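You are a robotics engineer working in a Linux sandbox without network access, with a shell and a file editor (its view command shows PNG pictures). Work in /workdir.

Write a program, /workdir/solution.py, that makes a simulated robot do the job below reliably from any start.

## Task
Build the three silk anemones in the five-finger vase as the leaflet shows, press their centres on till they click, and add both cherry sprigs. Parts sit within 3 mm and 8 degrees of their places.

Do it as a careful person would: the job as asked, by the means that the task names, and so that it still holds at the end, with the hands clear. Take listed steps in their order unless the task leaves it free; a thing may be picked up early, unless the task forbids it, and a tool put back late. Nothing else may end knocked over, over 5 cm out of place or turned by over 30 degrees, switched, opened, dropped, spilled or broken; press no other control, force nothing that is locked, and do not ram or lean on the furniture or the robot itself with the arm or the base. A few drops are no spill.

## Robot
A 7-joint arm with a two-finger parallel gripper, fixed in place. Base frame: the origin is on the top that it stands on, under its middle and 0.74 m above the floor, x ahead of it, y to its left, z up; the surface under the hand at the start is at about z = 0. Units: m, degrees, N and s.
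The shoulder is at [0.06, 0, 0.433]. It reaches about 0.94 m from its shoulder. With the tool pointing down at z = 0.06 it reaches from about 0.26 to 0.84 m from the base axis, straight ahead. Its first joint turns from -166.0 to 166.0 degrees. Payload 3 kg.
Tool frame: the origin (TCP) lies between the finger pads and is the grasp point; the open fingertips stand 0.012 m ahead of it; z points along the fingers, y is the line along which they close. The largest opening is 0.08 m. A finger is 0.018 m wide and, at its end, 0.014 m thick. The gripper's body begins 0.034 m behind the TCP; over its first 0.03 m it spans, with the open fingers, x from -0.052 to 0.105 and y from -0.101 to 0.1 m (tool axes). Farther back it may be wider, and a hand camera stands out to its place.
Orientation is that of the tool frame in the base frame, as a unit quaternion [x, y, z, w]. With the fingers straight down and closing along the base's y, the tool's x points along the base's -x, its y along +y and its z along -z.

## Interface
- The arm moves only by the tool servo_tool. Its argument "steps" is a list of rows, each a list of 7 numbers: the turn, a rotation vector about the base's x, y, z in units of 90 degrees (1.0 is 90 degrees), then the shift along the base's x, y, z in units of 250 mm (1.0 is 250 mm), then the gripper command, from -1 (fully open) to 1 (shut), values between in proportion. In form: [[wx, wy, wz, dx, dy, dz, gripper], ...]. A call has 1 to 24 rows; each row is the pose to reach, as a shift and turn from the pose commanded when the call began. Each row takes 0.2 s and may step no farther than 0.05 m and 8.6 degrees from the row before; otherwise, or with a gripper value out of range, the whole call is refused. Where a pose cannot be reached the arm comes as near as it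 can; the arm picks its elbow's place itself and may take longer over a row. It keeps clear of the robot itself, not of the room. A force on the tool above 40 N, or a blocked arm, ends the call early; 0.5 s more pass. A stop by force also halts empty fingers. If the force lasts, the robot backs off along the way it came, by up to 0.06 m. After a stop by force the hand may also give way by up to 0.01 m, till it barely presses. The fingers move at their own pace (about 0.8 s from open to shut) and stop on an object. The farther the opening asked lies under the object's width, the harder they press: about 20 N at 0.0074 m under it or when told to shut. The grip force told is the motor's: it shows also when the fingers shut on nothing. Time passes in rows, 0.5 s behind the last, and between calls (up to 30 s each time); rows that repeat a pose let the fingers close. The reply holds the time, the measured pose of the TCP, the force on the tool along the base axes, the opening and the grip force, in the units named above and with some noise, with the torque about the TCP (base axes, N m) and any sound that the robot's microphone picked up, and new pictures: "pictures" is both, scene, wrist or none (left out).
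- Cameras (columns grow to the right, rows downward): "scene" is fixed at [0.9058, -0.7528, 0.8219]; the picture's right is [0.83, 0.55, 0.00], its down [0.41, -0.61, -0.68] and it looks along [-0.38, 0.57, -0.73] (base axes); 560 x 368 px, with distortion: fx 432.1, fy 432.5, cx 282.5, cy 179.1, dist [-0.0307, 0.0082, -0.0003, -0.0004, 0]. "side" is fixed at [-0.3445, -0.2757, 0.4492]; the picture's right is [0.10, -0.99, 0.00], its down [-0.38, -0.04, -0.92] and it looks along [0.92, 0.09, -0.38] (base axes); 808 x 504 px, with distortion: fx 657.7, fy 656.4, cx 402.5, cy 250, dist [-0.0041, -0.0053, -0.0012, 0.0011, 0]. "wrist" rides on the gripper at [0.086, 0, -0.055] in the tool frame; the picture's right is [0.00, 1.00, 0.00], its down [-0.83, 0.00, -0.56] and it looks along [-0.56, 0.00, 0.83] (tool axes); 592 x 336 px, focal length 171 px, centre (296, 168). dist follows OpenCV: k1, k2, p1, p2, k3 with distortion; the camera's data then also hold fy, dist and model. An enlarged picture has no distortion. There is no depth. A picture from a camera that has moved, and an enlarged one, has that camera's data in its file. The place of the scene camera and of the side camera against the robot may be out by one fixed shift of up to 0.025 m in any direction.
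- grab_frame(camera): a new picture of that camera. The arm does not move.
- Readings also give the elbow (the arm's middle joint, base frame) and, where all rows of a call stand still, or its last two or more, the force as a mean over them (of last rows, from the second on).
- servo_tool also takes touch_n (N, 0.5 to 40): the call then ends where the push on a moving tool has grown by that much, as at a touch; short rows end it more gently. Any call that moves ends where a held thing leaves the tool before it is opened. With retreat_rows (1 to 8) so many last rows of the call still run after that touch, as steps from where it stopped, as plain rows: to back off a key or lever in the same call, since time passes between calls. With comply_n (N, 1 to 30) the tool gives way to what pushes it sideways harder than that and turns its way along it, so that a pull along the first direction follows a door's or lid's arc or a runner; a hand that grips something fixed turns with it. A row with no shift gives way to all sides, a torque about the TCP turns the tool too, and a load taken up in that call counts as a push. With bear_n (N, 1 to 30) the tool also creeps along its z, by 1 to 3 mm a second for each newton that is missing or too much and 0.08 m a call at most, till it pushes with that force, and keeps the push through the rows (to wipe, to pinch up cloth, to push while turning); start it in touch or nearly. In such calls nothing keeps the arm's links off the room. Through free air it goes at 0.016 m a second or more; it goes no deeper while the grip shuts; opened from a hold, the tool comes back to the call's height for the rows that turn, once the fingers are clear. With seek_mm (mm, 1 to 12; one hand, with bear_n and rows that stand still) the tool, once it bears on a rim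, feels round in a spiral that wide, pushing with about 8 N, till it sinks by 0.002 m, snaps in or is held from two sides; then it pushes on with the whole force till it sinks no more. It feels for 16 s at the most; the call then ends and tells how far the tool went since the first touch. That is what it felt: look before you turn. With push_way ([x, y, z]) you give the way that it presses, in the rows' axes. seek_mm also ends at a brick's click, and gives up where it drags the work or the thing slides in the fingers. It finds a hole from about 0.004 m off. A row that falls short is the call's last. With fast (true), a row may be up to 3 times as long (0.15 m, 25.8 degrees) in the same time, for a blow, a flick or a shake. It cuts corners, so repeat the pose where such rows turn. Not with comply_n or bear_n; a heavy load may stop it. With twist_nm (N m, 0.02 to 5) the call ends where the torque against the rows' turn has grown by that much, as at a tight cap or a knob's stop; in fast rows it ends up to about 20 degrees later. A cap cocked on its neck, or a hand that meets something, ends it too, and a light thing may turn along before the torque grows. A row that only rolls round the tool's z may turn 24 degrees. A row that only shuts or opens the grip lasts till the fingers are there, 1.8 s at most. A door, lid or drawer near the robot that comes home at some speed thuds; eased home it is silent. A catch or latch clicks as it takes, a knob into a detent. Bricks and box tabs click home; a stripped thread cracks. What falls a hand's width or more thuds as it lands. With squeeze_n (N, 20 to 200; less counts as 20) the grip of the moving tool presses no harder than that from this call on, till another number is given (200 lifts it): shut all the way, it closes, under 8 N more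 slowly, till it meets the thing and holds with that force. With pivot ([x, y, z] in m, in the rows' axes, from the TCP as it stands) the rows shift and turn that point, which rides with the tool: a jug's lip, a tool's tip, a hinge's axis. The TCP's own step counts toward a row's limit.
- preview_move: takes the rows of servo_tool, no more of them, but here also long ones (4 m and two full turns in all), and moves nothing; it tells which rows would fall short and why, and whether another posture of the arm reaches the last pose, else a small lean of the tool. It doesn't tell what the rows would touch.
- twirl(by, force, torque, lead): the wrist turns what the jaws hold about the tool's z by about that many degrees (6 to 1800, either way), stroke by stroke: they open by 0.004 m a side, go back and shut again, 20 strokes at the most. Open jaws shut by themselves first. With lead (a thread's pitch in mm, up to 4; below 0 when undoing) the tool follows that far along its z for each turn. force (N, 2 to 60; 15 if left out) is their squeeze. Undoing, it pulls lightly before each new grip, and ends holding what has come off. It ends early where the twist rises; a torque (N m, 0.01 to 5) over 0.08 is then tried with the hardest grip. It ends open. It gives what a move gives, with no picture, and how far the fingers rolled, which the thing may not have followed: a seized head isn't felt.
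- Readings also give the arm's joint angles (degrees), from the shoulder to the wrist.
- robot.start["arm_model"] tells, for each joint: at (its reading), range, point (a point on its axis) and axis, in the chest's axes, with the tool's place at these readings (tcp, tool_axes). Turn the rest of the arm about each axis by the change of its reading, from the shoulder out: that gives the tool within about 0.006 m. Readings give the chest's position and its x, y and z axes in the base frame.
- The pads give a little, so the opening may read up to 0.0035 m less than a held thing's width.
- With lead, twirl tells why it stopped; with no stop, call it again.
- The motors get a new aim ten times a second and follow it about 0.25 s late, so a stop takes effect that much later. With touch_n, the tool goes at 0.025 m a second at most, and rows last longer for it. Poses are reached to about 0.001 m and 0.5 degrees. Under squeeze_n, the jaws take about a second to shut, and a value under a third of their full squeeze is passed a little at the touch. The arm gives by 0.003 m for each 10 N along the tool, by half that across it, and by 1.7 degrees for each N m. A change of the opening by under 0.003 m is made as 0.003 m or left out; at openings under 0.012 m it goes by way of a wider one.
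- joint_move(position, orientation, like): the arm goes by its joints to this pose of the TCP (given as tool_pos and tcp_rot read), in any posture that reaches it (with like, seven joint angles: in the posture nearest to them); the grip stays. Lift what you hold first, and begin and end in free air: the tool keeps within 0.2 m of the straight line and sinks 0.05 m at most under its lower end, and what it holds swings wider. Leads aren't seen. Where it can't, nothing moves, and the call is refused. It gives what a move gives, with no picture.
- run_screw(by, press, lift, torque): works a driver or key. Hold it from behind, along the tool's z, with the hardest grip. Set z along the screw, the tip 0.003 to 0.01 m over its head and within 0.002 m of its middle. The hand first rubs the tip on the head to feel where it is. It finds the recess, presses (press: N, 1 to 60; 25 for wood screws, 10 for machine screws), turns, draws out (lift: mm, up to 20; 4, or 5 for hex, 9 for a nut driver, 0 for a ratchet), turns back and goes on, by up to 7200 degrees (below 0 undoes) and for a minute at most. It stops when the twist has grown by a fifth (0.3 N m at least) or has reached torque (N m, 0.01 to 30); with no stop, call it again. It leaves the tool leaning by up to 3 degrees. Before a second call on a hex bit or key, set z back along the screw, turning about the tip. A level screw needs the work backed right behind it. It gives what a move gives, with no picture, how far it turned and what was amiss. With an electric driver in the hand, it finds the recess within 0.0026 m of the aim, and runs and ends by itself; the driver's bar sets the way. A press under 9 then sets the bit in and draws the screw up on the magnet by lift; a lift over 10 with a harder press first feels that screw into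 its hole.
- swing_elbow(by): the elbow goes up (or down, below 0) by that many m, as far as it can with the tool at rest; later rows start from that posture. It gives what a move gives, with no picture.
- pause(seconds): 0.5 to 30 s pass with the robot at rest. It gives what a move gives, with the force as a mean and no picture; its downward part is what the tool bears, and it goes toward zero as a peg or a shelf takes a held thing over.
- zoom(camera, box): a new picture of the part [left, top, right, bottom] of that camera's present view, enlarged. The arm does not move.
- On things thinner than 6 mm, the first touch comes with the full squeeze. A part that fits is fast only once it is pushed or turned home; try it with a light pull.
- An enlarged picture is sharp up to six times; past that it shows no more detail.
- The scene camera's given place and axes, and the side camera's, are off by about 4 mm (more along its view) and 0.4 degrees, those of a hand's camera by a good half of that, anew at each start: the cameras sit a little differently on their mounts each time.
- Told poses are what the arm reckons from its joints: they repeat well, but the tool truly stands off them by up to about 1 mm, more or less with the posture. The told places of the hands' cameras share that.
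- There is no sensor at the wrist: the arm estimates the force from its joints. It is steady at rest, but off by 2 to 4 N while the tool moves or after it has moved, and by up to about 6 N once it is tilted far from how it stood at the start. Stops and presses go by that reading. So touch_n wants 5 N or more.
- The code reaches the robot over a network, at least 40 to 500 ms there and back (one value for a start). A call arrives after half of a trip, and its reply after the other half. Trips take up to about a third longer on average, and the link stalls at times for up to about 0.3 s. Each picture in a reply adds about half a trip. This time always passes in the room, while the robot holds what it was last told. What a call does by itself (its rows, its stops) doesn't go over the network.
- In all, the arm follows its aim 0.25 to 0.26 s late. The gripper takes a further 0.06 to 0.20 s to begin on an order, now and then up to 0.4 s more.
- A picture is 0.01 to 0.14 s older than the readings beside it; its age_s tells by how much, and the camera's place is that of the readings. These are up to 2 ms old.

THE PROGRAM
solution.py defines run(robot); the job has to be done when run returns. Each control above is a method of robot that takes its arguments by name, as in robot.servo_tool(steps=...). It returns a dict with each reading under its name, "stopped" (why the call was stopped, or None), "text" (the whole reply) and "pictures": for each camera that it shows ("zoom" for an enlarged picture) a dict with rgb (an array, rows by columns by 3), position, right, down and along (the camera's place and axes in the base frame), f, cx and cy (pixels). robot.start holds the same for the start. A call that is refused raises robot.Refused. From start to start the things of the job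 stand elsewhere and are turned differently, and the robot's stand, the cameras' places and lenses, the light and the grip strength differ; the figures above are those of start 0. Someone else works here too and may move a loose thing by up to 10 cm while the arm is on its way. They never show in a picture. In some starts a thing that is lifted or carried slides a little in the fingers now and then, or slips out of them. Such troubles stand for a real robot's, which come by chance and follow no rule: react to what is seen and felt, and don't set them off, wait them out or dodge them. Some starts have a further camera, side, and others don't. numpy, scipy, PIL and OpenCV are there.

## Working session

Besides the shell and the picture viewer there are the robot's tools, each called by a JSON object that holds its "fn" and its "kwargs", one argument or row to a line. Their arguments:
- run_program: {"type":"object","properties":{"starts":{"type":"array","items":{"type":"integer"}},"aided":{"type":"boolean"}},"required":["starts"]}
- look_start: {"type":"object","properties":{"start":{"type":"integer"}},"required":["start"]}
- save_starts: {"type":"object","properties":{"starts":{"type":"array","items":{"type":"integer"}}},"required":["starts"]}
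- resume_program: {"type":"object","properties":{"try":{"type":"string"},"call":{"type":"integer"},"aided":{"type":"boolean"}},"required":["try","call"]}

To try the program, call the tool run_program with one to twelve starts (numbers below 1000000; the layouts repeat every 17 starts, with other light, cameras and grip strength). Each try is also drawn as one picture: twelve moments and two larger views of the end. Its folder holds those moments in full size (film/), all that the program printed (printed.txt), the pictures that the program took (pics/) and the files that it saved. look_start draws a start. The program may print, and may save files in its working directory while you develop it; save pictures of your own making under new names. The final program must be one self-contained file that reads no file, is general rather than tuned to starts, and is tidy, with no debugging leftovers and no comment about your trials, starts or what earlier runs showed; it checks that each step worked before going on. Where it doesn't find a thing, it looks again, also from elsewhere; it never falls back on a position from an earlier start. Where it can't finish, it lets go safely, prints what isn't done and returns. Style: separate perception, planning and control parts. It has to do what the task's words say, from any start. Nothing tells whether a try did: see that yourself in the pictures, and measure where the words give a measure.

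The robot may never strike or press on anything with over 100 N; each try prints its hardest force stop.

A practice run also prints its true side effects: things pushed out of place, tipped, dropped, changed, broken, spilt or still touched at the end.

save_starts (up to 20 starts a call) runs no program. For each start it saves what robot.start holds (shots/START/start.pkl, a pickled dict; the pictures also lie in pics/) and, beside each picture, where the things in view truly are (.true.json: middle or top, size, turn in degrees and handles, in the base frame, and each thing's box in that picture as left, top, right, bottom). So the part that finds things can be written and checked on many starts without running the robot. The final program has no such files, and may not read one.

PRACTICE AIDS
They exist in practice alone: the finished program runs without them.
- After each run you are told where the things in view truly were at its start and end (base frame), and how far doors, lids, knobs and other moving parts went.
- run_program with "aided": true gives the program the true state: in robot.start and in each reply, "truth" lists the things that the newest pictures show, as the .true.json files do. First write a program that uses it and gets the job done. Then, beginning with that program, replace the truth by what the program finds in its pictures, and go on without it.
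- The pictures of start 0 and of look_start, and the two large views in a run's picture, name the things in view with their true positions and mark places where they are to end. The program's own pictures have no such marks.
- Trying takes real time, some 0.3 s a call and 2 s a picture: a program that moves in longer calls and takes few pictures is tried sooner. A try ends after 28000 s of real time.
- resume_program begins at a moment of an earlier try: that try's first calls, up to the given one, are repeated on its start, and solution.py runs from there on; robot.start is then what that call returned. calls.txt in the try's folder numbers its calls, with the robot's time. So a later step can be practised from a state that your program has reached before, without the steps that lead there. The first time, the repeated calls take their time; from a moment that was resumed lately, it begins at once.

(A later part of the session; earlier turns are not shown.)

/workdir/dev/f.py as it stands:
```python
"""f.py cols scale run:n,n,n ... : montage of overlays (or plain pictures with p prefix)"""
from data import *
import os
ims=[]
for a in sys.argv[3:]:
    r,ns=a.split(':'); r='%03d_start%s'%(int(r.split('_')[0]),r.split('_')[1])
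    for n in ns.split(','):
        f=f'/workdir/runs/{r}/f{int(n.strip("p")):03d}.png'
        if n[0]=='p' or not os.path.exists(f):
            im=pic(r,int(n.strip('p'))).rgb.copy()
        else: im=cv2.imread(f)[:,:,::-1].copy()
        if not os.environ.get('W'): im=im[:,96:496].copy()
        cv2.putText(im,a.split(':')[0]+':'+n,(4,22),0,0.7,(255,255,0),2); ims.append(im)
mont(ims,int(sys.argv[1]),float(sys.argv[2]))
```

{"fn": "run_program", "kwargs": {
  "starts": [169,170,171,172,173,174,175,176,177,178,179,180],
  "aided": true
}}

```text
start 169: the program ran to its end; ended at 1273 s after 899 calls; force stops 0; side effects: none; picture: runs/070_start169/film.png
truly, at the start (base frame, m): five-finger vase middle [0.485, 0.23, 0.04], turned -128.0 degrees; short flower stem middle [0.178, 0.106, 0.065], turned 41.0 degrees; calyx middle [0.291, 0.369, 0.005], turned 99.0 degrees; large petal ring middle [0.753, 0.411, 0.009], turned 48.0 degrees; small petal ring middle [0.685, 0.273, 0.008], turned -66.0 degrees; long flower stem middle [0.278, 0.193, 0.083], turned 41.0 degrees; calyx middle [0.314, 0.052, 0.005], turned -118.0 degrees; large petal ring middle [0.365, 0.296, 0.009], turned 8.0 degrees; small petal ring middle [0.612, 0.16, 0.008], turned 47.0 degrees; short flower stem middle [0.211, 0.135, 0.065], turned 41.0 degrees; calyx middle [0.308, -0.072, 0.005], turned 52.0 degrees; large petal ring middle [0.613, 0.505, 0.009], turned 91.0 degrees; small petal ring middle [0.58, 0.382, 0.008], turned -7.0 degrees; cherry blossom sprig middle [0.311, 0.222, 0.063], turned 41.0 degrees; cherry blossom sprig middle [0.244, 0.164, 0.063], turned 41.0 degrees; flower centre middle [0.475, 0.099, 0.01], turned -149.0 degrees
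truly, at the end (base frame, m): five-finger vase middle [0.485, 0.23, 0.04], turned -128.0 degrees; short flower stem middle [0.543, 0.302, 0.106], turned -169.0 degrees; calyx middle [0.421, 0.149, 0.142], turned 100.0 degrees; large petal ring middle [0.419, 0.146, 0.156], turned -70.0 degrees; small petal ring middle [0.418, 0.145, 0.158], turned -20.0 degrees; long flower stem middle [0.485, 0.23, 0.126], turned 2.0 degrees; calyx middle [0.55, 0.311, 0.142], turned -118.0 degrees; large petal ring middle [0.485, 0.23, 0.196], turned 7.0 degrees; small petal ring middle [0.485, 0.23, 0.199], turned 106.0 degrees; short flower stem middle [0.428, 0.157, 0.106], turned 41.0 degrees; calyx middle [0.485, 0.23, 0.182], turned 89.0 degrees; large petal ring middle [0.552, 0.314, 0.156], turned 51.0 degrees; small petal ring middle [0.552, 0.315, 0.158], turned -65.0 degrees; cherry blossom sprig middle [0.457, 0.193, 0.105], turned 48.0 degrees; cherry blossom sprig middle [0.514, 0.266, 0.105], turned 81.0 degrees; flower centre middle [0.485, 0.23, 0.206], turned -98.0 degrees
Done: three anemones and two sprigs stand in the vase.

start 170: the program ran to its end; ended at 817 s after 665 calls; force stops 0; side effects: none; picture: runs/070_start170/film.png
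truly, at the start (base frame, m): five-finger vase middle [0.414, -0.091, 0.04], turned 113.0 degrees; short flower stem middle [0.116, -0.239, 0.065], turned -5.0 degrees; calyx middle [0.28, -0.115, 0.005], turned -140.0 degrees; large petal ring middle [0.663, -0.184, 0.009], turned -86.0 degrees; small petal ring middle [0.807, -0.299, 0.008], turned -158.0 degrees; long flower stem middle [0.247, -0.25, 0.083], turned -5.0 degrees; calyx middle [0.473, -0.255, 0.005], turned -57.0 degrees; large petal ring middle [0.787, -0.162, 0.009], turned 142.0 degrees; small petal ring middle [0.585, -0.229, 0.008], turned 93.0 degrees; short flower stem middle [0.16, -0.243, 0.065], turned -5.0 degrees; calyx middle [0.35, -0.257, 0.005], turned 139.0 degrees; large petal ring middle [0.692, -0.359, 0.009], turned 139.0 degrees; small petal ring middle [0.496, -0.336, 0.008], turned 37.0 degrees; cherry blossom sprig middle [0.291, -0.254, 0.063], turned -5.0 degrees; cherry blossom sprig middle [0.203, -0.247, 0.063], turned -5.0 degrees; flower centre middle [0.53, -0.238, 0.01], turned 74.0 degrees
truly, at the end (base frame, m): five-finger vase middle [0.414, -0.091, 0.04], turned 113.0 degrees; short flower stem middle [0.378, -0.005, 0.106], turned 49.0 degrees; calyx middle [0.454, -0.186, 0.142], turned -96.0 degrees; large petal ring middle [0.456, -0.19, 0.155], turned -95.0 degrees; small petal ring middle [0.456, -0.19, 0.158], turned -173.0 degrees; long flower stem middle [0.414, -0.091, 0.126], turned 20.0 degrees; calyx middle [0.374, 0.005, 0.142], turned -49.0 degrees; large petal ring middle [0.414, -0.091, 0.196], turned 135.0 degrees; small petal ring middle [0.414, -0.091, 0.199], turned 58.0 degrees; short flower stem middle [0.45, -0.176, 0.106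], turned 17.0 degrees; calyx middle [0.414, -0.091, 0.182], turned 104.0 degrees; large petal ring middle [0.372, 0.009, 0.155], turned 151.0 degrees; small petal ring middle [0.372, 0.01, 0.158], turned 108.0 degrees; cherry blossom sprig middle [0.431, -0.133, 0.105], turned -127.0 degrees; cherry blossom sprig middle [0.396, -0.048, 0.105], turned 137.0 degrees; flower centre middle [0.414, -0.091, 0.206], turned 21.0 degrees
Done: three anemones and two sprigs stand in the vase.

start 171: the program ran to its end; ended at 899 s after 700 calls; force stops 0; side effects: none; picture: runs/070_start171/film.png
truly, at the start (base frame, m): five-finger vase middle [0.527, -0.178, 0.04], turned 122.0 degrees; short flower stem middle [0.84, -0.119, 0.065], turned 180.0 degrees; calyx middle [0.826, -0.023, 0.005], turned 94.0 degrees; large petal ring middle [0.206, -0.119, 0.009], turned 138.0 degrees; small petal ring middle [0.374, 0.048, 0.008], turned 127.0 degrees; long flower stem middle [0.708, -0.119, 0.083], turned 180.0 degrees; calyx middle [0.82, -0.178, 0.005], turned 41.0 degrees; large petal ring middle [0.197, 0.006, 0.009], turned -102.0 degrees; small petal ring middle [0.552, 0.063, 0.008], turned -147.0 degrees; short flower stem middle [0.796, -0.119, 0.065], turned 180.0 degrees; calyx middle [0.562, -0.024, 0.005], turned -31.0 degrees; large petal ring middle [0.327, -0.071, 0.009], turned -178.0 degrees; small petal ring middle [0.291, 0.007, 0.008], turned -23.0 degrees; cherry blossom sprig middle [0.664, -0.119, 0.063], turned 180.0 degrees; cherry blossom sprig middle [0.752, -0.119, 0.063], turned 180.0 degrees; flower centre middle [0.783, 0.047, 0.01], turned -27.0 degrees
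truly, at the end (base frame, m): five-finger vase middle [0.527, -0.178, 0.04], turned 122.0 degrees; short flower stem middle [0.478, -0.099, 0.106], turned -116.0 degrees; calyx middle [0.472, -0.09, 0.142], turned 89.0 degrees; large petal ring middle [0.584, -0.27, 0.155], turned -144.0 degrees; small petal ring middle [0.584, -0.27, 0.158], turned 76.0 degrees; long flower stem middle [0.527, -0.178, 0.126], turned 173.0 degrees; calyx middle [0.527, -0.178, 0.182], turned -40.0 degrees; large petal ring middle [0.527, -0.178, 0.196], turned -161.0 degrees; small petal ring middle [0.527, -0.178, 0.199], turned -146.0 degrees; short flower stem middle [0.576, -0.257, 0.106], turned 122.0 degrees; calyx middle [0.582, -0.267, 0.142], turned -63.0 degrees; large petal ring middle [0.47, -0.086, 0.155], turned 110.0 degrees; small petal ring middle [0.47, -0.085, 0.158], turned -106.0 degrees; cherry blossom sprig middle [0.551, -0.217, 0.105], turned 92.0 degrees; cherry blossom sprig middle [0.503, -0.139, 0.106], turned 19.0 degrees; flower centre middle [0.469, -0.084, 0.165], turned -34.0 degrees
Done: three anemones and two sprigs stand in the vase.

start 172: the program ran to its end; ended at 998 s after 604 calls; force stops 0; side effects: fl stem3 on the floor; picture: runs/070_start172/film.png
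truly, at the start (base frame, m): five-finger vase middle [0.394, -0.279, 0.04], turned -91.0 degrees; short flower stem middle [0.103, -0.203, 0.065], turned -3.0 degrees; calyx middle [0.229, -0.283, 0.005], turned 49.0 degrees; large petal ring middle [0.532, -0.12, 0.009], turned -122.0 degrees; small petal ring middle [0.597, -0.25, 0.008], turned 172.0 degrees; long flower stem middle [0.235, -0.21, 0.083], turned -3.0 degrees; calyx middle [0.13, -0.344, 0.005], turned -156.0 degrees; large petal ring middle [0.726, -0.169, 0.009], turned -130.0 degrees; small petal ring middle [0.732, -0.269, 0.008], turned -138.0 degrees; short flower stem middle [0.147, -0.205, 0.065], turned -3.0 degrees; calyx middle [0.185, -0.002, 0.005], turned 78.0 degrees; large petal ring middle [0.407, -0.093, 0.009], turned 93.0 degrees; small petal ring middle [0.515, -0.341, 0.008], turned 140.0 degrees; cherry blossom sprig middle [0.279, -0.212, 0.063], turned -3.0 degrees; cherry blossom sprig middle [0.191, -0.208, 0.063], turned -3.0 degrees; flower centre middle [0.49, -0.239, 0.01], turned -149.0 degrees
truly, at the end (base frame, m): five-finger vase middle [0.394, -0.279, 0.04], turned -91.0 degrees; short flower stem middle [0.392, -0.372, 0.106], turned 179.0 degrees; calyx middle [0.229, -0.283, 0.005], turned 49.0 degrees; large petal ring middle [0.392, -0.387, 0.155], turned -162.0 degrees; small petal ring middle [0.392, -0.388, 0.158], turned 134.0 degrees; long flower stem middle [0.36, -0.242, 0.045], turned 28.0 degrees; calyx middle [0.13, -0.344, 0.005], turned -156.0 degrees; large petal ring middle [0.726, -0.169, 0.009], turned -130.0 degrees; small petal ring middle [0.732, -0.269, 0.008], turned -138.0 degrees; short flower stem middle [0.344, -0.46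, -0.735], turned -15.0 degrees; calyx middle [0.392, -0.383, 0.142], turned 175.0 degrees; large petal ring middle [0.407, -0.093, 0.009], turned 93.0 degrees; small petal ring middle [0.515, -0.341, 0.008], turned 140.0 degrees; cherry blossom sprig middle [0.393, -0.325, 0.106], turned 17.0 degrees; cherry blossom sprig middle [0.395, -0.233, 0.105], turned 7.0 degrees; flower centre middle [0.49, -0.239, 0.01], turned -149.0 degrees
Not done: the long stem for tube 3: it isn't to be seen.
Not done: the short stem for tube 5: it isn't to be seen.
Not done: the calyx for tube 5: the part under it is lacking.
Not done: the calyx for tube 3: the part under it is lacking.
Not done: the blue large ring for tube 5: the part under it is lacking.
Not done: the white large ring for tube 3: the part under it is lacking.
Not done: the blue small ring for tube 5: the part under it is lacking.
Not done: the white small ring for tube 3: the part under it is lacking.
Not done: the centre for tube 5: the part under it is lacking.
Not done: the centre for tube 3: the part under it is lacking.

start 173: the program ran to its end; ended at 1022 s after 635 calls; force stops 0; side effects: none; picture: runs/070_start173/film.png
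truly, at the start (base frame, m): five-finger vase middle [0.451, -0.011, 0.04], turned 95.0 degrees; short flower stem middle [0.177, -0.204, 0.065], turned 20.0 degrees; calyx middle [0.298, -0.323, 0.005], turned -109.0 degrees; large petal ring middle [0.776, -0.167, 0.009], turned -113.0 degrees; small petal ring middle [0.55, -0.08, 0.008], turned 34.0 degrees; long flower stem middle [0.301, -0.159, 0.083], turned 20.0 degrees; calyx middle [0.349, -0.073, 0.005], turned 171.0 degrees; large petal ring middle [0.551, -0.211, 0.009], turned -157.0 degrees; small petal ring middle [0.424, -0.167, 0.008], turned 7.0 degrees; short flower stem middle [0.218, -0.189, 0.065], turned 20.0 degrees; calyx middle [0.207, -0.267, 0.005], turned -12.0 degrees; large petal ring middle [0.387, -0.312, 0.009], turned -149.0 degrees; small petal ring middle [0.637, -0.308, 0.008], turned -49.0 degrees; cherry blossom sprig middle [0.342, -0.144, 0.063], turned 20.0 degrees; cherry blossom sprig middle [0.259, -0.174, 0.063], turned 20.0 degrees; flower centre middle [0.326, 0.001, 0.01], turned -124.0 degrees
truly, at the end (base frame, m): five-finger vase middle [0.451, -0.011, 0.04], turned 95.0 degrees; short flower stem middle [0.442, 0.082, 0.106], turned 37.0 degrees; calyx middle [0.461, -0.114, 0.142], turned -90.0 degrees; large petal ring middle [0.461, -0.118, 0.155], turned -136.0 degrees; small petal ring middle [0.461, -0.119, 0.158], turned 41.0 degrees; long flower stem middle [0.451, -0.011, 0.126], turned 34.0 degrees; calyx middle [0.451, -0.01, 0.182], turned 151.0 degrees; large petal ring middle [0.451, -0.01, 0.196], turned -97.0 degrees; small petal ring middle [0.451, -0.011, 0.199], turned 71.0 degrees; short flower stem middle [0.46, -0.103, 0.106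], turned 5.0 degrees; calyx middle [0.441, 0.093, 0.142], turned 84.0 degrees; large petal ring middle [0.441, 0.097, 0.155], turned -51.0 degrees; small petal ring middle [0.442, 0.098, 0.158], turned 38.0 degrees; cherry blossom sprig middle [0.456, -0.056, 0.106], turned -13.0 degrees; cherry blossom sprig middle [0.447, 0.036, 0.105], turned 126.0 degrees; flower centre middle [0.451, -0.011, 0.206], turned -134.0 degrees
Done: three anemones and two sprigs stand in the vase.

start 174: the program ran to its end; ended at 1222 s after 745 calls; force stops 0; side effects: fl centre2 on the floor; picture: runs/070_start174/film.png
truly, at the start (base frame, m): five-finger vase middle [0.524, 0.069, 0.04], turned -89.0 degrees; short flower stem middle [0.234, 0.014, 0.065], turned 0.0 degrees; calyx middle [0.334, 0.136, 0.005], turned -132.0 degrees; large petal ring middle [0.53, -0.134, 0.009], turned 62.0 degrees; small petal ring middle [0.797, 0.07, 0.008], turned -19.0 degrees; long flower stem middle [0.366, 0.014, 0.083], turned 0.0 degrees; calyx middle [0.401, -0.047, 0.005], turned 44.0 degrees; large petal ring middle [0.741, -0.072, 0.009], turned -73.0 degrees; small petal ring middle [0.635, -0.186, 0.008], turned -16.0 degrees; short flower stem middle [0.278, 0.014, 0.065], turned 0.0 degrees; calyx middle [0.242, -0.127, 0.005], turned 87.0 degrees; large petal ring middle [0.884, -0.168, 0.009], turned -155.0 degrees; small petal ring middle [0.866, 0.02, 0.008], turned -88.0 degrees; cherry blossom sprig middle [0.41, 0.014, 0.063], turned 0.0 degrees; cherry blossom sprig middle [0.322, 0.014, 0.063], turned 0.0 degrees; flower centre middle [0.391, -0.098, 0.01], turned 17.0 degrees
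truly, at the end (base frame, m): five-finger vase middle [0.524, 0.069, 0.04], turned -89.0 degrees; short flower stem middle [0.522, 0.162, 0.106], turned -36.0 degrees; calyx middle [0.525, -0.034, 0.142], turned 169.0 degrees; large petal ring middle [0.525, -0.037, 0.156], turned 42.0 degrees; small petal ring middle [0.525, -0.039, 0.158], turned -56.0 degrees; long flower stem middle [0.524, 0.069, 0.126], turned -21.0 degrees; calyx middle [0.523, 0.07, 0.182], turned 0.0 degrees; large petal ring middle [0.524, 0.069, 0.196], turned -66.0 degrees; small petal ring middle [0.523, 0.069, 0.199], turned -27.0 degrees; short flower stem middle [0.525, -0.023, 0.106], turned -9.0 degrees; calyx middle [0.522, 0.173, 0.142], turned 120.0 degrees; large petal ring middle [0.522, 0.177, 0.155], turned -93.0 degrees; small petal ring middle [0.522, 0.178, 0.158], turned -35.0 degrees; cherry blossom sprig middle [0.524, 0.024, 0.106], turned -101.0 degrees; cherry blossom sprig middle [0.523, 0.115, 0.105], turned 68.0 degrees; flower centre middle [0.526, -0.04, 0.165], turned 9.0 degrees
Not done: the centre for tube 3: it isn't to be seen.

start 175: the program ran to its end; ended at 904 s after 699 calls; force stops 0; side effects: none; picture: runs/070_start175/film.png
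truly, at the start (base frame, m): five-finger vase middle [0.572, 0.391, 0.04], turned -49.0 degrees; short flower stem middle [0.181, 0.083, 0.065], turned 30.0 degrees; calyx middle [0.318, 0.044, 0.005], turned 102.0 degrees; large petal ring middle [0.689, 0.421, 0.009], turned -98.0 degrees; small petal ring middle [0.686, 0.247, 0.008], turned -158.0 degrees; long flower stem middle [0.296, 0.148, 0.083], turned 30.0 degrees; calyx middle [0.441, 0.047, 0.005], turned -94.0 degrees; large petal ring middle [0.579, 0.54, 0.009], turned -59.0 degrees; small petal ring middle [0.338, 0.278, 0.008], turned 43.0 degrees; short flower stem middle [0.22, 0.104, 0.065], turned 30.0 degrees; calyx middle [0.299, 0.334, 0.005], turned -136.0 degrees; large petal ring middle [0.61, 0.2, 0.009], turned 40.0 degrees; small petal ring middle [0.782, 0.344, 0.008], turned 53.0 degrees; cherry blossom sprig middle [0.335, 0.169, 0.063], turned 30.0 degrees; cherry blossom sprig middle [0.258, 0.126, 0.063], turned 30.0 degrees; flower centre middle [0.327, -0.091, 0.01], turned -104.0 degrees
truly, at the end (base frame, m): five-finger vase middle [0.572, 0.391, 0.04], turned -49.0 degrees; short flower stem middle [0.511, 0.46, 0.106], turned 27.0 degrees; calyx middle [0.572, 0.39, 0.182], turned 149.0 degrees; large petal ring middle [0.643, 0.31, 0.156], turned -117.0 degrees; small petal ring middle [0.643, 0.309, 0.159], turned -129.0 degrees; long flower stem middle [0.572, 0.391, 0.126], turned 46.0 degrees; calyx middle [0.504, 0.468, 0.142], turned -42.0 degrees; large petal ring middle [0.572, 0.391, 0.196], turned -88.0 degrees; small petal ring middle [0.572, 0.391, 0.199], turned 12.0 degrees; short flower stem middle [0.633, 0.321, 0.106], turned 88.0 degrees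; calyx middle [0.641, 0.313, 0.142], turned 177.0 degrees; large petal ring middle [0.501, 0.471, 0.156], turned 89.0 degrees; small petal ring middle [0.501, 0.472, 0.158], turned 135.0 degrees; cherry blossom sprig middle [0.602, 0.356, 0.105], turned -53.0 degrees; cherry blossom sprig middle [0.541, 0.425, 0.105], turned 105.0 degrees; flower centre middle [0.572, 0.391, 0.206], turned -44.0 degrees
Done: three anemones and two sprigs stand in the vase.

start 176: the program ran to its end; ended at 1043 s after 683 calls; force stops 0; side effects: none; picture: runs/070_start176/film.png
truly, at the start (base frame, m): five-finger vase middle [0.36, -0.308, 0.04], turned -93.0 degrees; short flower stem middle [-0.067, -0.206, 0.065], turned 7.0 degrees; calyx middle [0.306, -0.057, 0.005], turned -26.0 degrees; large petal ring middle [0.62, -0.384, 0.009], turned 157.0 degrees; small petal ring middle [0.702, -0.188, 0.008], turned 69.0 degrees; long flower stem middle [0.064, -0.189, 0.083], turned 7.0 degrees; calyx middle [-0.16, -0.267, 0.005], turned -148.0 degrees; large petal ring middle [0.557, -0.27, 0.009], turned -47.0 degrees; small petal ring middle [0.202, -0.333, 0.008], turned -43.0 degrees; short flower stem middle [-0.023, -0.2, 0.065], turned 7.0 degrees; calyx middle [0.129, -0.357, 0.005], turned 97.0 degrees; large petal ring middle [0.196, -0.216, 0.009], turned -28.0 degrees; small petal ring middle [0.759, -0.309, 0.008], turned -6.0 degrees; cherry blossom sprig middle [0.108, -0.183, 0.063], turned 7.0 degrees; cherry blossom sprig middle [0.021, -0.194, 0.063], turned 7.0 degrees; flower centre middle [0.186, -0.085, 0.01], turned 162.0 degrees
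truly, at the end (base frame, m): five-finger vase middle [0.36, -0.308, 0.04], turned -93.0 degrees; short flower stem middle [0.355, -0.401, 0.106], turned 87.0 degrees; calyx middle [0.36, -0.309, 0.182], turned -57.0 degrees; large petal ring middle [0.354, -0.416, 0.155], turned 119.0 degrees; small petal ring middle [0.353, -0.417, 0.158], turned 23.0 degrees; long flower stem middle [0.36, -0.308, 0.126], turned 59.0 degrees; calyx middle [0.366, -0.204, 0.142], turned -140.0 degrees; large petal ring middle [0.36, -0.308, 0.196], turned -137.0 degrees; small petal ring middle [0.36, -0.308, 0.199], turned 8.0 degrees; short flower stem middle [0.365, -0.216, 0.106], turned 118.0 degrees; calyx middle [0.354, -0.412, 0.142], turned 85.0 degrees; large petal ring middle [0.367, -0.2, 0.155], turned -55.0 degrees; small petal ring middle [0.366, -0.2, 0.158], turned 104.0 degrees; cherry blossom sprig middle [0.362, -0.262, 0.105], turned 147.0 degrees; cherry blossom sprig middle [0.357, -0.354, 0.106], turned 39.0 degrees; flower centre middle [0.36, -0.308, 0.206], turned 93.0 degrees
Done: three anemones and two sprigs stand in the vase.

start 177: the program ran to its end; ended at 923 s after 665 calls; force stops 0; side effects: none; picture: runs/070_start177/film.png
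truly, at the start (base frame, m): five-finger vase middle [0.379, -0.204, 0.04], turned 11.0 degrees; short flower stem middle [0.028, -0.207, 0.065], turned 5.0 degrees; calyx middle [0.217, -0.377, 0.005], turned 62.0 degrees; large petal ring middle [0.55, -0.301, 0.009], turned 158.0 degrees; small petal ring middle [0.43, -0.317, 0.008], turned -92.0 degrees; long flower stem middle [0.159, -0.195, 0.083], turned 5.0 degrees; calyx middle [0.532, -0.215, 0.005], turned 90.0 degrees; large petal ring middle [0.819, -0.333, 0.009], turned 98.0 degrees; small petal ring middle [0.709, -0.339, 0.008], turned -122.0 degrees; short flower stem middle [0.071, -0.203, 0.065], turned 5.0 degrees; calyx middle [0.228, -0.303, 0.005], turned -101.0 degrees; large petal ring middle [0.456, -0.09, 0.009], turned -132.0 degrees; small petal ring middle [0.673, -0.132, 0.008], turned 64.0 degrees; cherry blossom sprig middle [0.203, -0.191, 0.063], turned 5.0 degrees; cherry blossom sprig middle [0.115, -0.199, 0.063], turned 5.0 degrees; flower centre middle [0.234, -0.064, 0.01], turned 138.0 degrees
truly, at the end (base frame, m): five-finger vase middle [0.379, -0.204, 0.04], turned 11.0 degrees; short flower stem middle [0.288, -0.221, 0.106], turned 117.0 degrees; calyx middle [0.481, -0.185, 0.142], turned 83.0 degrees; large petal ring middle [0.273, -0.224, 0.156], turned 156.0 degrees; small petal ring middle [0.273, -0.224, 0.158], turned -54.0 degrees; long flower stem middle [0.379, -0.204, 0.126], turned 15.0 degrees; calyx middle [0.277, -0.223, 0.142], turned 46.0 degrees; large petal ring middle [0.379, -0.205, 0.196], turned -69.0 degrees; small petal ring middle [0.378, -0.204, 0.199], turned -122.0 degrees; short flower stem middle [0.47, -0.187, 0.106],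 turned 107.0 degrees; calyx middle [0.379, -0.204, 0.182], turned -122.0 degrees; large petal ring middle [0.485, -0.184, 0.155], turned -132.0 degrees; small petal ring middle [0.485, -0.183, 0.158], turned 57.0 degrees; cherry blossom sprig middle [0.424, -0.196, 0.105], turned -169.0 degrees; cherry blossom sprig middle [0.333, -0.212, 0.105], turned -50.0 degrees; flower centre middle [0.379, -0.204, 0.206], turned 108.0 degrees
Done: three anemones and two sprigs stand in the vase.

start 178: the program ran to its end; ended at 1036 s after 654 calls; force stops 0; side effects: none; picture: runs/070_start178/film.png
truly, at the start (base frame, m): five-finger vase middle [0.46, -0.08, 0.04], turned 14.0 degrees; short flower stem middle [0.186, 0.076, 0.065], turned -10.0 degrees; calyx middle [0.308, -0.212, 0.005], turned -22.0 degrees; large petal ring middle [0.696, -0.239, 0.009], turned -39.0 degrees; small petal ring middle [0.648, -0.141, 0.008], turned -94.0 degrees; long flower stem middle [0.316, 0.053, 0.083], turned -10.0 degrees; calyx middle [0.102, -0.146, 0.005], turned -22.0 degrees; large petal ring middle [0.644, -0.022, 0.009], turned 116.0 degrees; small petal ring middle [0.59, -0.227, 0.008], turned -52.0 degrees; short flower stem middle [0.23, 0.069, 0.065], turned -10.0 degrees; calyx middle [0.185, -0.188, 0.005], turned 167.0 degrees; large petal ring middle [0.456, -0.24, 0.009], turned 123.0 degrees; small petal ring middle [0.794, -0.255, 0.008], turned -44.0 degrees; cherry blossom sprig middle [0.359, 0.045, 0.063], turned -10.0 degrees; cherry blossom sprig middle [0.273, 0.061, 0.063], turned -10.0 degrees; flower centre middle [0.375, -0.174, 0.01], turned -166.0 degrees
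truly, at the end (base frame, m): five-finger vase middle [0.46, -0.08, 0.04], turned 14.0 degrees; short flower stem middle [0.551, -0.059, 0.106], turned -48.0 degrees; calyx middle [0.359, -0.105, 0.142], turned 13.0 degrees; large petal ring middle [0.356, -0.106, 0.155], turned -76.0 degrees; small petal ring middle [0.355, -0.106, 0.158], turned -119.0 degrees; long flower stem middle [0.46, -0.08, 0.126], turned -51.0 degrees; calyx middle [0.46, -0.08, 0.182], turned 19.0 degrees; large petal ring middle [0.46, -0.08, 0.196], turned 106.0 degrees; small petal ring middle [0.46, -0.08, 0.199], turned 9.0 degrees; short flower stem middle [0.37, -0.102, 0.106], turned -41.0 degrees; calyx middle [0.562, -0.056, 0.142], turned -133.0 degrees; large petal ring middle [0.566, -0.055, 0.155], turned 111.0 degrees; small petal ring middle [0.566, -0.055, 0.158], turned -13.0 degrees; cherry blossom sprig middle [0.415, -0.091, 0.105], turned 166.0 degrees; cherry blossom sprig middle [0.505, -0.07, 0.105], turned -17.0 degrees; flower centre middle [0.568, -0.054, 0.165], turned -169.0 degrees
Done: three anemones and two sprigs stand in the vase.

start 179: the program ran to its end; ended at 767 s after 614 calls; force stops 0; side effects: none; picture: runs/070_start179/film.png
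truly, at the start (base frame, m): five-finger vase middle [0.439, -0.241, 0.04], turned -9.0 degrees; short flower stem middle [0.092, -0.161, 0.065], turned -1.0 degrees; calyx middle [0.285, -0.36, 0.005], turned 35.0 degrees; large petal ring middle [0.672, -0.285, 0.009], turned 131.0 degrees; small petal ring middle [0.796, -0.104, 0.008], turned 151.0 degrees; long flower stem middle [0.224, -0.163, 0.083], turned -1.0 degrees; calyx middle [0.284, -0.303, 0.005], turned 5.0 degrees; large petal ring middle [0.79, -0.262, 0.009], turned -111.0 degrees; small petal ring middle [0.576, -0.402, 0.008], turned -72.0 degrees; short flower stem middle [0.136, -0.161, 0.065], turned -1.0 degrees; calyx middle [0.339, -0.116, 0.005], turned 26.0 degrees; large petal ring middle [0.393, -0.367, 0.009], turned -87.0 degrees; small petal ring middle [0.423, -0.075, 0.008], turned -43.0 degrees; cherry blossom sprig middle [0.268, -0.164, 0.063], turned -1.0 degrees; cherry blossom sprig middle [0.18, -0.162, 0.063], turned -1.0 degrees; flower centre middle [0.233, -0.03, 0.01], turned -40.0 degrees
truly, at the end (base frame, m): five-finger vase middle [0.439, -0.241, 0.04], turned -9.0 degrees; short flower stem middle [0.53, -0.256, 0.106], turned 59.0 degrees; calyx middle [0.336, -0.224, 0.142], turned 95.0 degrees; large petal ring middle [0.545, -0.258, 0.155], turned 101.0 degrees; small petal ring middle [0.546, -0.258, 0.158], turned 108.0 degrees; long flower stem middle [0.439, -0.241, 0.126], turned -2.0 degrees; calyx middle [0.541, -0.257, 0.142], turned 17.0 degrees; large petal ring middle [0.439, -0.241, 0.196], turned -113.0 degrees; small petal ring middle [0.439, -0.242, 0.199], turned -43.0 degrees; short flower stem middle [0.347, -0.226, 0.106],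 turned -11.0 degrees; calyx middle [0.439, -0.242, 0.182], turned 36.0 degrees; large petal ring middle [0.332, -0.224, 0.155], turned -37.0 degrees; small petal ring middle [0.331, -0.224, 0.158], turned -55.0 degrees; cherry blossom sprig middle [0.393, -0.233, 0.105], turned -39.0 degrees; cherry blossom sprig middle [0.484, -0.248, 0.105], turned 15.0 degrees; flower centre middle [0.439, -0.241, 0.206], turned -82.0 degrees
Done: three anemones and two sprigs stand in the vase.

start 180: the program ran to its end; ended at 998 s after 664 calls; force stops 0; side effects: none; picture: runs/070_start180/film.png
truly, at the start (base frame, m): five-finger vase middle [0.485, -0.325, 0.04], turned -4.0 degrees; short flower stem middle [0.076, -0.246, 0.065], turned 12.0 degrees; calyx middle [0.338, -0.371, 0.005], turned -2.0 degrees; large petal ring middle [0.658, -0.273, 0.009], turned -142.0 degrees; small petal ring middle [0.677, -0.129, 0.008], turned -82.0 degrees; long flower stem middle [0.205, -0.219, 0.083], turned 12.0 degrees; calyx middle [0.036, -0.309, 0.005], turned 66.0 degrees; large petal ring middle [0.782, -0.305, 0.009], turned 91.0 degrees; small petal ring middle [0.872, -0.162, 0.008], turned 174.0 degrees; short flower stem middle [0.119, -0.237, 0.065], turned 12.0 degrees; calyx middle [0.239, -0.344, 0.005], turned 27.0 degrees; large petal ring middle [0.539, -0.142, 0.009], turned 56.0 degrees; small petal ring middle [0.695, -0.375, 0.008], turned 29.0 degrees; cherry blossom sprig middle [0.248, -0.21, 0.063], turned 12.0 degrees; cherry blossom sprig middle [0.162, -0.228, 0.063], turned 12.0 degrees; flower centre middle [0.444, -0.248, 0.01], turned -46.0 degrees
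truly, at the end (base frame, m): five-finger vase middle [0.485, -0.325, 0.04], turned -4.0 degrees; short flower stem middle [0.577, -0.332, 0.106], turned 75.0 degrees; calyx middle [0.484, -0.325, 0.182], turned 70.0 degrees; large petal ring middle [0.592, -0.332, 0.156], turned -142.0 degrees; small petal ring middle [0.592, -0.333, 0.158], turned -140.0 degrees; long flower stem middle [0.485, -0.325, 0.126], turned 17.0 degrees; calyx middle [0.381, -0.318, 0.142], turned 106.0 degrees; large petal ring middle [0.484, -0.325, 0.196], turned 95.0 degrees; small petal ring middle [0.485, -0.325, 0.199], turned -73.0 degrees; short flower stem middle [0.392, -0.319, 0.106], turned 91.0 degrees; calyx middle [0.588, -0.332, 0.142], turned 58.0 degrees; large petal ring middle [0.377, -0.318, 0.155], turned 57.0 degrees; small petal ring middle [0.376, -0.318, 0.158], turned 28.0 degrees; cherry blossom sprig middle [0.531, -0.329, 0.105], turned 26.0 degrees; cherry blossom sprig middle [0.438, -0.322, 0.105], turned -121.0 degrees; flower centre middle [0.485, -0.325, 0.206], turned -13.0 degrees
Done: three anemones and two sprigs stand in the vase.
```

```bash
cd /workdir; python3 dev/rep.py 070_start172 070_start174 070_start169 | cut -c1-1500
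```

```text
070_start172  
  : [38] set_down calyx; [52] ~ stopped in row 4: the held thing left the tool F [-1.5 0.6 -0.5]; [55] find green calyx [ 0.66 -0.06 0.01]; [63] FALLEN calyx (array([675.46, -61.37, 5. ]), array([0., 0., 1.]));
  2 long stem green: [82] slid 6.1 w 4.0 held [-43.85 -0.2 137.04] [ 0.31 0. -0.95]; [87] slid 5.4 w 4.0 held [-48.07 -0.86 135.53] [ 0.34 0. -0.94]; [89] slid 65.0 w 4.0 held [-94.09 5.93 108.44] [ 0.65 -0.04 -0.76]; [102] sees_home false; [103] release Missing the long stem isn't where it should be; [107] sees_home false; [107] find green long stem [ 0.39 -0.28 0.05]; [119] FALLEN long stem None; [121] look_again !!; [138] look_again !!; [151] find green long stem None; [154] look_again !!; [172] FALLEN long stem None; [174] look_again !!; [187] take Lost it isn't to be seen; [187] GAVE UP it isn't to be seen;
  0 short stem green: [212] slid 4.7 w 4.0 held [-51.75 -0.36 96.43] [ 0.47 0. -0.88]; [228] insert false; [233] slid 34.0 w 4.0 held [-73.25 3.73 81.72] [ 0.67 -0.03 -0.74]; [246] ~ heard: thud, thud F [-0.7 1.9 1.9]; [248] sees_home false; [249] release Missing the short stem isn't where it should be; [254] sees_home false; [254] find green short stem [ 0.39 -0.35 0.05]; [264] FALLEN short stem None; [266] look_again !!; [283] FALLEN short stem None; [285] look_again !!; [324] slid 5.4 w 4.0 held [-51.33 -0.29 96.2 ] [ 0.47 -0. -0.88]; [330] insert false; [332] held not seen; [339] slid 10.6 w 4.0 held [-66.7 0.79 107.46] [ 0.52 0. -0.85];
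  4 short stem green: [357] find green short stem None; [359] look_again !!; [376] FALLEN short stem None; [378] look_again !!; [391] take Lost it isn't to be seen; [391] GAVE UP it isn't to be seen;
  low: sits_home[27]0.25 sits_home[28, 29]0.25 sits_home[76]0.20 sits_home[77, 78]0.23
070_start174  
  4 large ring blue: [278] elbow swung 0.086 0.045 [ -12. 93. 1. 41. 5. 6. -186.] [ -12. 78. 2. 64. 4. -2. -187.];
  4 centre dark: [492] ~ heard: thud | stopped: the held thing left the tool F [-1.3 -1.4 -0.7]; [493] ~ heard: thud, thud F [-1.4 -1.4 -0.8]; [493] check_hold Missing the centre isn't where it should be; [493] find dark centre [ 0.34 -0.09 0.12]; [502] FALLEN centre None; [509] FALLEN centre None; [509] look_again !!; [531] FALLEN centre None; [531] look_again !!; [553] FALLEN centre None; [559] FALLEN centre None; [567] FALLEN centre None;
  2 centre dark: [614] find dark centre None; [614] look_again !!; [634] FALLEN centre None; [641] FALLEN centre None; [649] FALLEN centre None; [649] look_again !!; [676] FALLEN centre None; [676] take Lost it isn't to be seen; [676] GAVE UP it isn't to be seen;
  low: at[27]0.22 at[27]0.23 at[27]0.22 at[27]0.23 at[27]0.21 at[27]0.16 at[27]0.15 at[27]0.22 at[27]0.24 <genexpr><pin[57]0.40 <genexpr><pin[78]0.40 <genexpr><pin[78]0.41
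070_start169  
  4 short stem green: [126] insert false; [141] insert false; [141] place VaseMoved the vase isn't where it was; [141] look_again !!; [223] insert false; [243] insert false; [243] place VaseMoved the vase isn't where it was; [243] look_again !!; [325] insert false; [336] slid 15.7 w 4.3 held [-82.46 0.57 91.9 ] [ 0.66 -0. -0.75];
  2 small ring white: [658] held not seen; [663] slid 23.1 w 40.3 held [-13.41 -5. 11.11] [ 0.19 0.35 -0.92]; [663] bring Trouble no way to put the white small ring in place; [663] set_down white small ring; [679] find white small ring [0.4 0.36 0.01]; [688] FALLEN small ring (array([400.58, 364.35, 8. ]), array([0., 0., 1.]));
  low: at[26]0.20 at[26]0.23 at[26]0.22 at[26]0.32 at[26]0.24 at[27]0.23 at[27]0.25 at[27]0.27 at[27]0.21 at[27]0.23 at[27]0.11 at[27]0.26 at[27]0.24 at[27]0.21
```

```bash
cd /workdir; awk -v a=64 -v b=107 -F'[][]' '$2>=a && $2<=b' runs/070_start172/log.txt | grep -v "fit_from\|fit_held" | cut -c1-190; echo; awk -v a=187 -v b=250 -F'[][]' '$2>=a && $2<=b' runs/070_start172/log.txt | grep -v "fit_from\|fit_held" | cut -c1-190; grep "pick ->" runs/070_start172/log.txt | cut -c1-100 | head -12
```

```text
[66]   fit fit_part<fit_at [18] sup 0.80 vis 1.33 [-1.77 -1.91 -0.05] [-0.17 -0.22  0.  ]
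[69]   fit fit_part<fit_at [19] sup 0.82 vis 1.33 [ 0.07 -0.13 -0.09] [-0.12 -0.1   0.  ]
[75] pick -> w 4.0 held [-48.63   0.15 135.36] [ 0.34  0.   -0.94]
[82] !! slid 6.1 w 4.0 held [-43.85  -0.2  137.04] [ 0.31  0.   -0.95]
[87] !! slid 5.4 w 4.0 held [-48.07  -0.86 135.53] [ 0.34  0.   -0.94]
[89] !! slid 65.0 w 4.0 held [-94.09   5.93 108.44] [ 0.65 -0.04 -0.76]
[92] measure_held -> 0.4 w 4.0 held [-94.05   6.24 108.46] [ 0.65 -0.04 -0.76]
[93]   fit fit_mouth<measure_entry [24] sup 0.64 vis 1.00 [0.04 0.9  0.01] [0. 0. 0.]
[102]   fit fit_part<sits_home [27] sup 0.25 vis 1.33 [ 0.16  0.51 -1.05] [ 0.18 -0.13  0.  ]
[102] !! sees_home false
[103] !! release Missing the long stem isn't where it should be
[107]   fit fit_part<sits_home [28, 29] sup 0.25 vis 1.34 [-0.17 -0.09  0.03] [0.17 0.17 0.  ] [0.27 0.24]
[107] !! sees_home false
[107] find !! green long stem [ 0.39 -0.28  0.05]

[187] look_again -> blue large ring [408. -92.]; red large ring [ 534. -117.]; centre [ 490. -238.]; blue small ring [ 517. -338.]; white large ring [ 728. -166.]; red small ring [ 598. -247
[187] find -> False
[187] !! take Lost it isn't to be seen
[187] !! GAVE UP it isn't to be seen
[187] do_step 0 short stem green cpu 64
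[187] pick short stem [ 148.88 -204.28    6.  ] pitch -30 cost 0.97 q [-58.   2.  -2. 168. -23.  39.  -8.]
[192]   fit fit_part<fit_at [65] sup 0.72 vis 1.33 [-2.07 -0.8  -0.05] [-0.03 -0.22  0.  ]
[195]   fit fit_part<fit_at [66] sup 0.68 vis 1.33 [ 0.24 -0.1  -0.08] [-0.04 -0.14  0.  ]
[201] pick -> w 4.0 held [-54.94  -1.15  94.63] [ 0.5   0.   -0.87]
[212] !! slid 4.7 w 4.0 held [-51.75  -0.36  96.43] [ 0.47  0.   -0.88]
[217] measure_held -> 0.7 w 4.0 held [-51.55   0.17  96.53] [ 0.47 -0.   -0.88]
[218]   fit fit_mouth<measure_entry [69] sup 0.79 vis 1.00 [-1.03  0.59  0.03] [0. 0. 0.]
[226]    ~ stopped in row 6: TOUCH F [-1.6 -1.1  1.7]
[227]    ~ stopped in row 3: TOUCH F [-1.4 -0.6  2.9]
[228] !! insert false
[233] !! slid 34.0 w 4.0 held [-73.25   3.73  81.72] [ 0.67 -0.03 -0.74]
[235] measure_held -> 0.2 w 4.0 held [-73.33   3.7   81.61] [ 0.67 -0.03 -0.74]
[236]   fit fit_mouth<measure_entry [73] sup 0.57 vis 1.00 [-0.79  0.75  0.02] [0. 0. 0.]
[246]    ~ heard: thud, thud F [-0.7  1.9  1.9]
[248]   fit fit_part<sits_home [76] sup 0.20 vis 1.23 [-0.67  0.82 -1.91] [-0.01 -0.01  0.  ]
[248] !! sees_home false
[249] !! release Missing the short stem isn't where it should be
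[38] pick -> w 25.7 held [-1.39  0.1  19.03] [-0.34  0.   -0.94]
[75] pick -> w 4.0 held [-48.63   0.15 135.36] [ 0.34  0.   -0.94]
[201] pick -> w 4.0 held [-54.94  -1.15  94.63] [ 0.5   0.   -0.87]
[311] pick -> w 4.0 held [-54.97  -0.55  94.04] [ 0.5   0.   -0.87]
[404] pick -> w 24.8 held [-0.36  0.06 14.04] [ 0. -0. -1.]
[440] pick -> w 59.2 held [ 0.26 -0.07 16.8 ] [-0. -0. -1.]
[476] pick -> w 44.3 held [ 0.82 -0.02 19.17] [-0. -0. -1.]
[508] pick -> w 15.2 held [-0.29  0.22 21.32] [ 0.  0. -1.]
[553] pick -> w 18.0 held [ -0.78  -0.08 110.1 ] [ 0.  0. -1.]
[583] pick -> w 16.7 held [-39.16  -0.35 106.52] [ 0.34 -0.   -0.94]
```

```bash
cd /workdir; grep "fit_held\|fit_from" runs/070_start172/log.txt | awk -F'[][]' '$2<107' | cut -c1-130 | head -40; sed -n 66,104p runs/070_start172/calls.txt | cut -c1-110
```

```text
[82]   fit fit_part<fit_held_rod [20] sup 0.50 vis 0.79 [ 0.03 -0.34  0.07] [0. 2. 0.]
[87]   fit fit_part<fit_held_rod [21] sup 0.53 vis 0.79 [-0.28 -0.73 -0.18] [-0.03 -1.66  0.  ]
[89]   fit fit_part<fit_held_rod [22] sup 0.48 vis 0.79 [-0.08 -0.09 -0.05] [-0.15  0.03  0.  ]
[92]   fit fit_part<fit_held_rod [23] sup 0.37 vis 0.74 [-0.01  0.07 -0.01] [-0.13  0.03  0.  ]
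66 123.2 s zoom
67 124.5 s servo_tool
68 126.6 s servo_tool
69 126.9 s zoom
70 128.4 s servo_tool
71 129.6 s servo_tool
72 130.8 s servo_tool
73 132.0 s servo_tool
74 133.8 s servo_tool
75 135.8 s servo_tool
76 138.4 s joint_move
77 139.5 s joint_move
78 140.7 s joint_move
79 141.9 s joint_move
80 143.1 s joint_move
81 144.2 s joint_move
82 144.5 s zoom
83 150.0 s joint_move
84 151.1 s joint_move
85 152.3 s joint_move
86 153.6 s joint_move
87 153.9 s zoom
88 158.8 s joint_move
89 159.1 s zoom
90 163.6 s joint_move
91 165.0 s joint_move
92 165.3 s zoom
93 168.3 s zoom
94 169.6 s servo_tool
95 171.2 s servo_tool
96 172.4 s servo_tool
97 172.7 s zoom
98 175.5 s servo_tool
99 175.8 s zoom
100 177.9 s servo_tool
101 179.6 s servo_tool
102 179.9 s zoom
103 181.8 s servo_tool
104 183.7 s joint_move
```

```bash
cd /workdir/dev; W=1 python3 f.py 2 1.0 70_172:p20,p22,p23,p25,p67,p71; cat src/15_things.py | sed -n 1,75p
```

```text
# ======================================================================================
# The things of the job: their shapes, and what is known of where they are
# ======================================================================================

def balls(points, radius):
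    points = np.reshape(points, (-1, 3))
    return np.column_stack([points, np.broadcast_to(radius, len(points))])


@dataclass(frozen=True, eq=False)
class Kind:
    """A round part; its outline is a list of (height, radius) from the foot up."""
    name: str
    outline: tuple
    hold: float              # the height on it to which the fingertips reach when it stands
    waist: float             # the height at which it is taken when it has fallen over
    widths: tuple            # the least and the most that the grip reads on it
    pitches: tuple           # the tool's pitches against its axis at which it can be seen and placed
    rise: float = 0.0        # the height of its hub, on which the next part rests
    play: float = 0.0        # how far it sits above the hub under it

    @property
    def height(self):
        return self.outline[-1][0]

    @property
    def radius(self):
        return max(radius for _, radius in self.outline)

    def radius_at(self, height):
        return np.interp(height, *np.transpose(self.outline))

    @cached_property
    def spheres(self):
        """Spheres that cover the part as it stands at the origin."""
        found = []
        for height in np.linspace(0.001, self.height - 0.001, int(self.height / 0.004) + 2):
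            radius = self.radius_at(height)
            if radius < 0.005:
                found.append(balls(UP * height, radius))
            else:
                found.append(balls(circle(UP * height, UP, radius - 0.001, int(radius / 0.0008)), 0.0015))
                found.append(balls(UP * height, min(radius, 0.008, self.height - height)))
        return np.vstack(found)


PIN_LENGTH, PIN_RADIUS, COLLAR_RADIUS, SHAFT_RADIUS = 0.0263, 0.0028, 0.0068, 0.0035


def stem_kind(name, length):
    seat = length - PIN_LENGTH
    outline = ((0, SHAFT_RADIUS), (seat - 0.0084, SHAFT_RADIUS), (seat - 0.0024, COLLAR_RADIUS), (seat, COLLAR_RADIUS),
               (seat + 1e-5, PIN_RADIUS), (length - 0.003, PIN_RADIUS), (length, 0.00135))
    return Kind(name, outline, hold=seat + 0.002, waist=length - 0.05, widths=(0.001, 0.012), pitches=(-95, 95))


LONG_STEM, SHORT_STEM = stem_kind("long stem", 0.154), stem_kind("short stem", 0.118)
SPRIG = Kind("sprig", ((0, SHAFT_RADIUS), (0.066, SHAFT_RADIUS), (0.07, 0.0095), (0.114, 0.0095)),
             hold=0.099, waist=0.112, widths=(0.004, 0.023), pitches=(-30, 95))
CALYX = Kind("calyx", ((0, 0.009), (0.0025, 0.013), (0.01, 0.0137)),
             hold=0.002, waist=0.008, widths=(0.018, 0.031), pitches=(-60, 25), rise=0.01)
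LARGE_RING = Kind("large ring", ((0, 0.013), (0.006, 0.022), (0.013, 0.028), (0.018, 0.03)),
                  hold=0.005, waist=0.015, widths=(0.045, 0.064), pitches=(-60, 14), rise=0.0036, play=0.0004)
SMALL_RING = Kind("small ring", ((0, 0.012), (0.006, 0.018), (0.012, 0.0215), (0.016, 0.0225)),
                  hold=0.007, waist=0.013, widths=(0.033, 0.049), pitches=(-60, 12), rise=0.0036, play=0.0003)
CENTRE = Kind("centre", ((0, 0.0084), (0.0135, 0.0085), (0.0165, 0.0074), (0.018, 0.0062), (0.019, 0.0046),
                         (0.0203, 0.0024)),
              hold=0.0094, waist=0.01, widths=(0.011, 0.021), pitches=(-60, 30), rise=0.02, play=0.001)
HUB_RADIUS, HOLE_RADIUS, COUNTERSINK = 0.0105, 0.0032, 0.0014
BEADS_HEIGHT, BEADS_RADIUS = 0.0125, 0.00975
STEMS, RINGS = (LONG_STEM, SHORT_STEM), (LARGE_RING, SMALL_RING)
RODS = STEMS + (SPRIG,)
```

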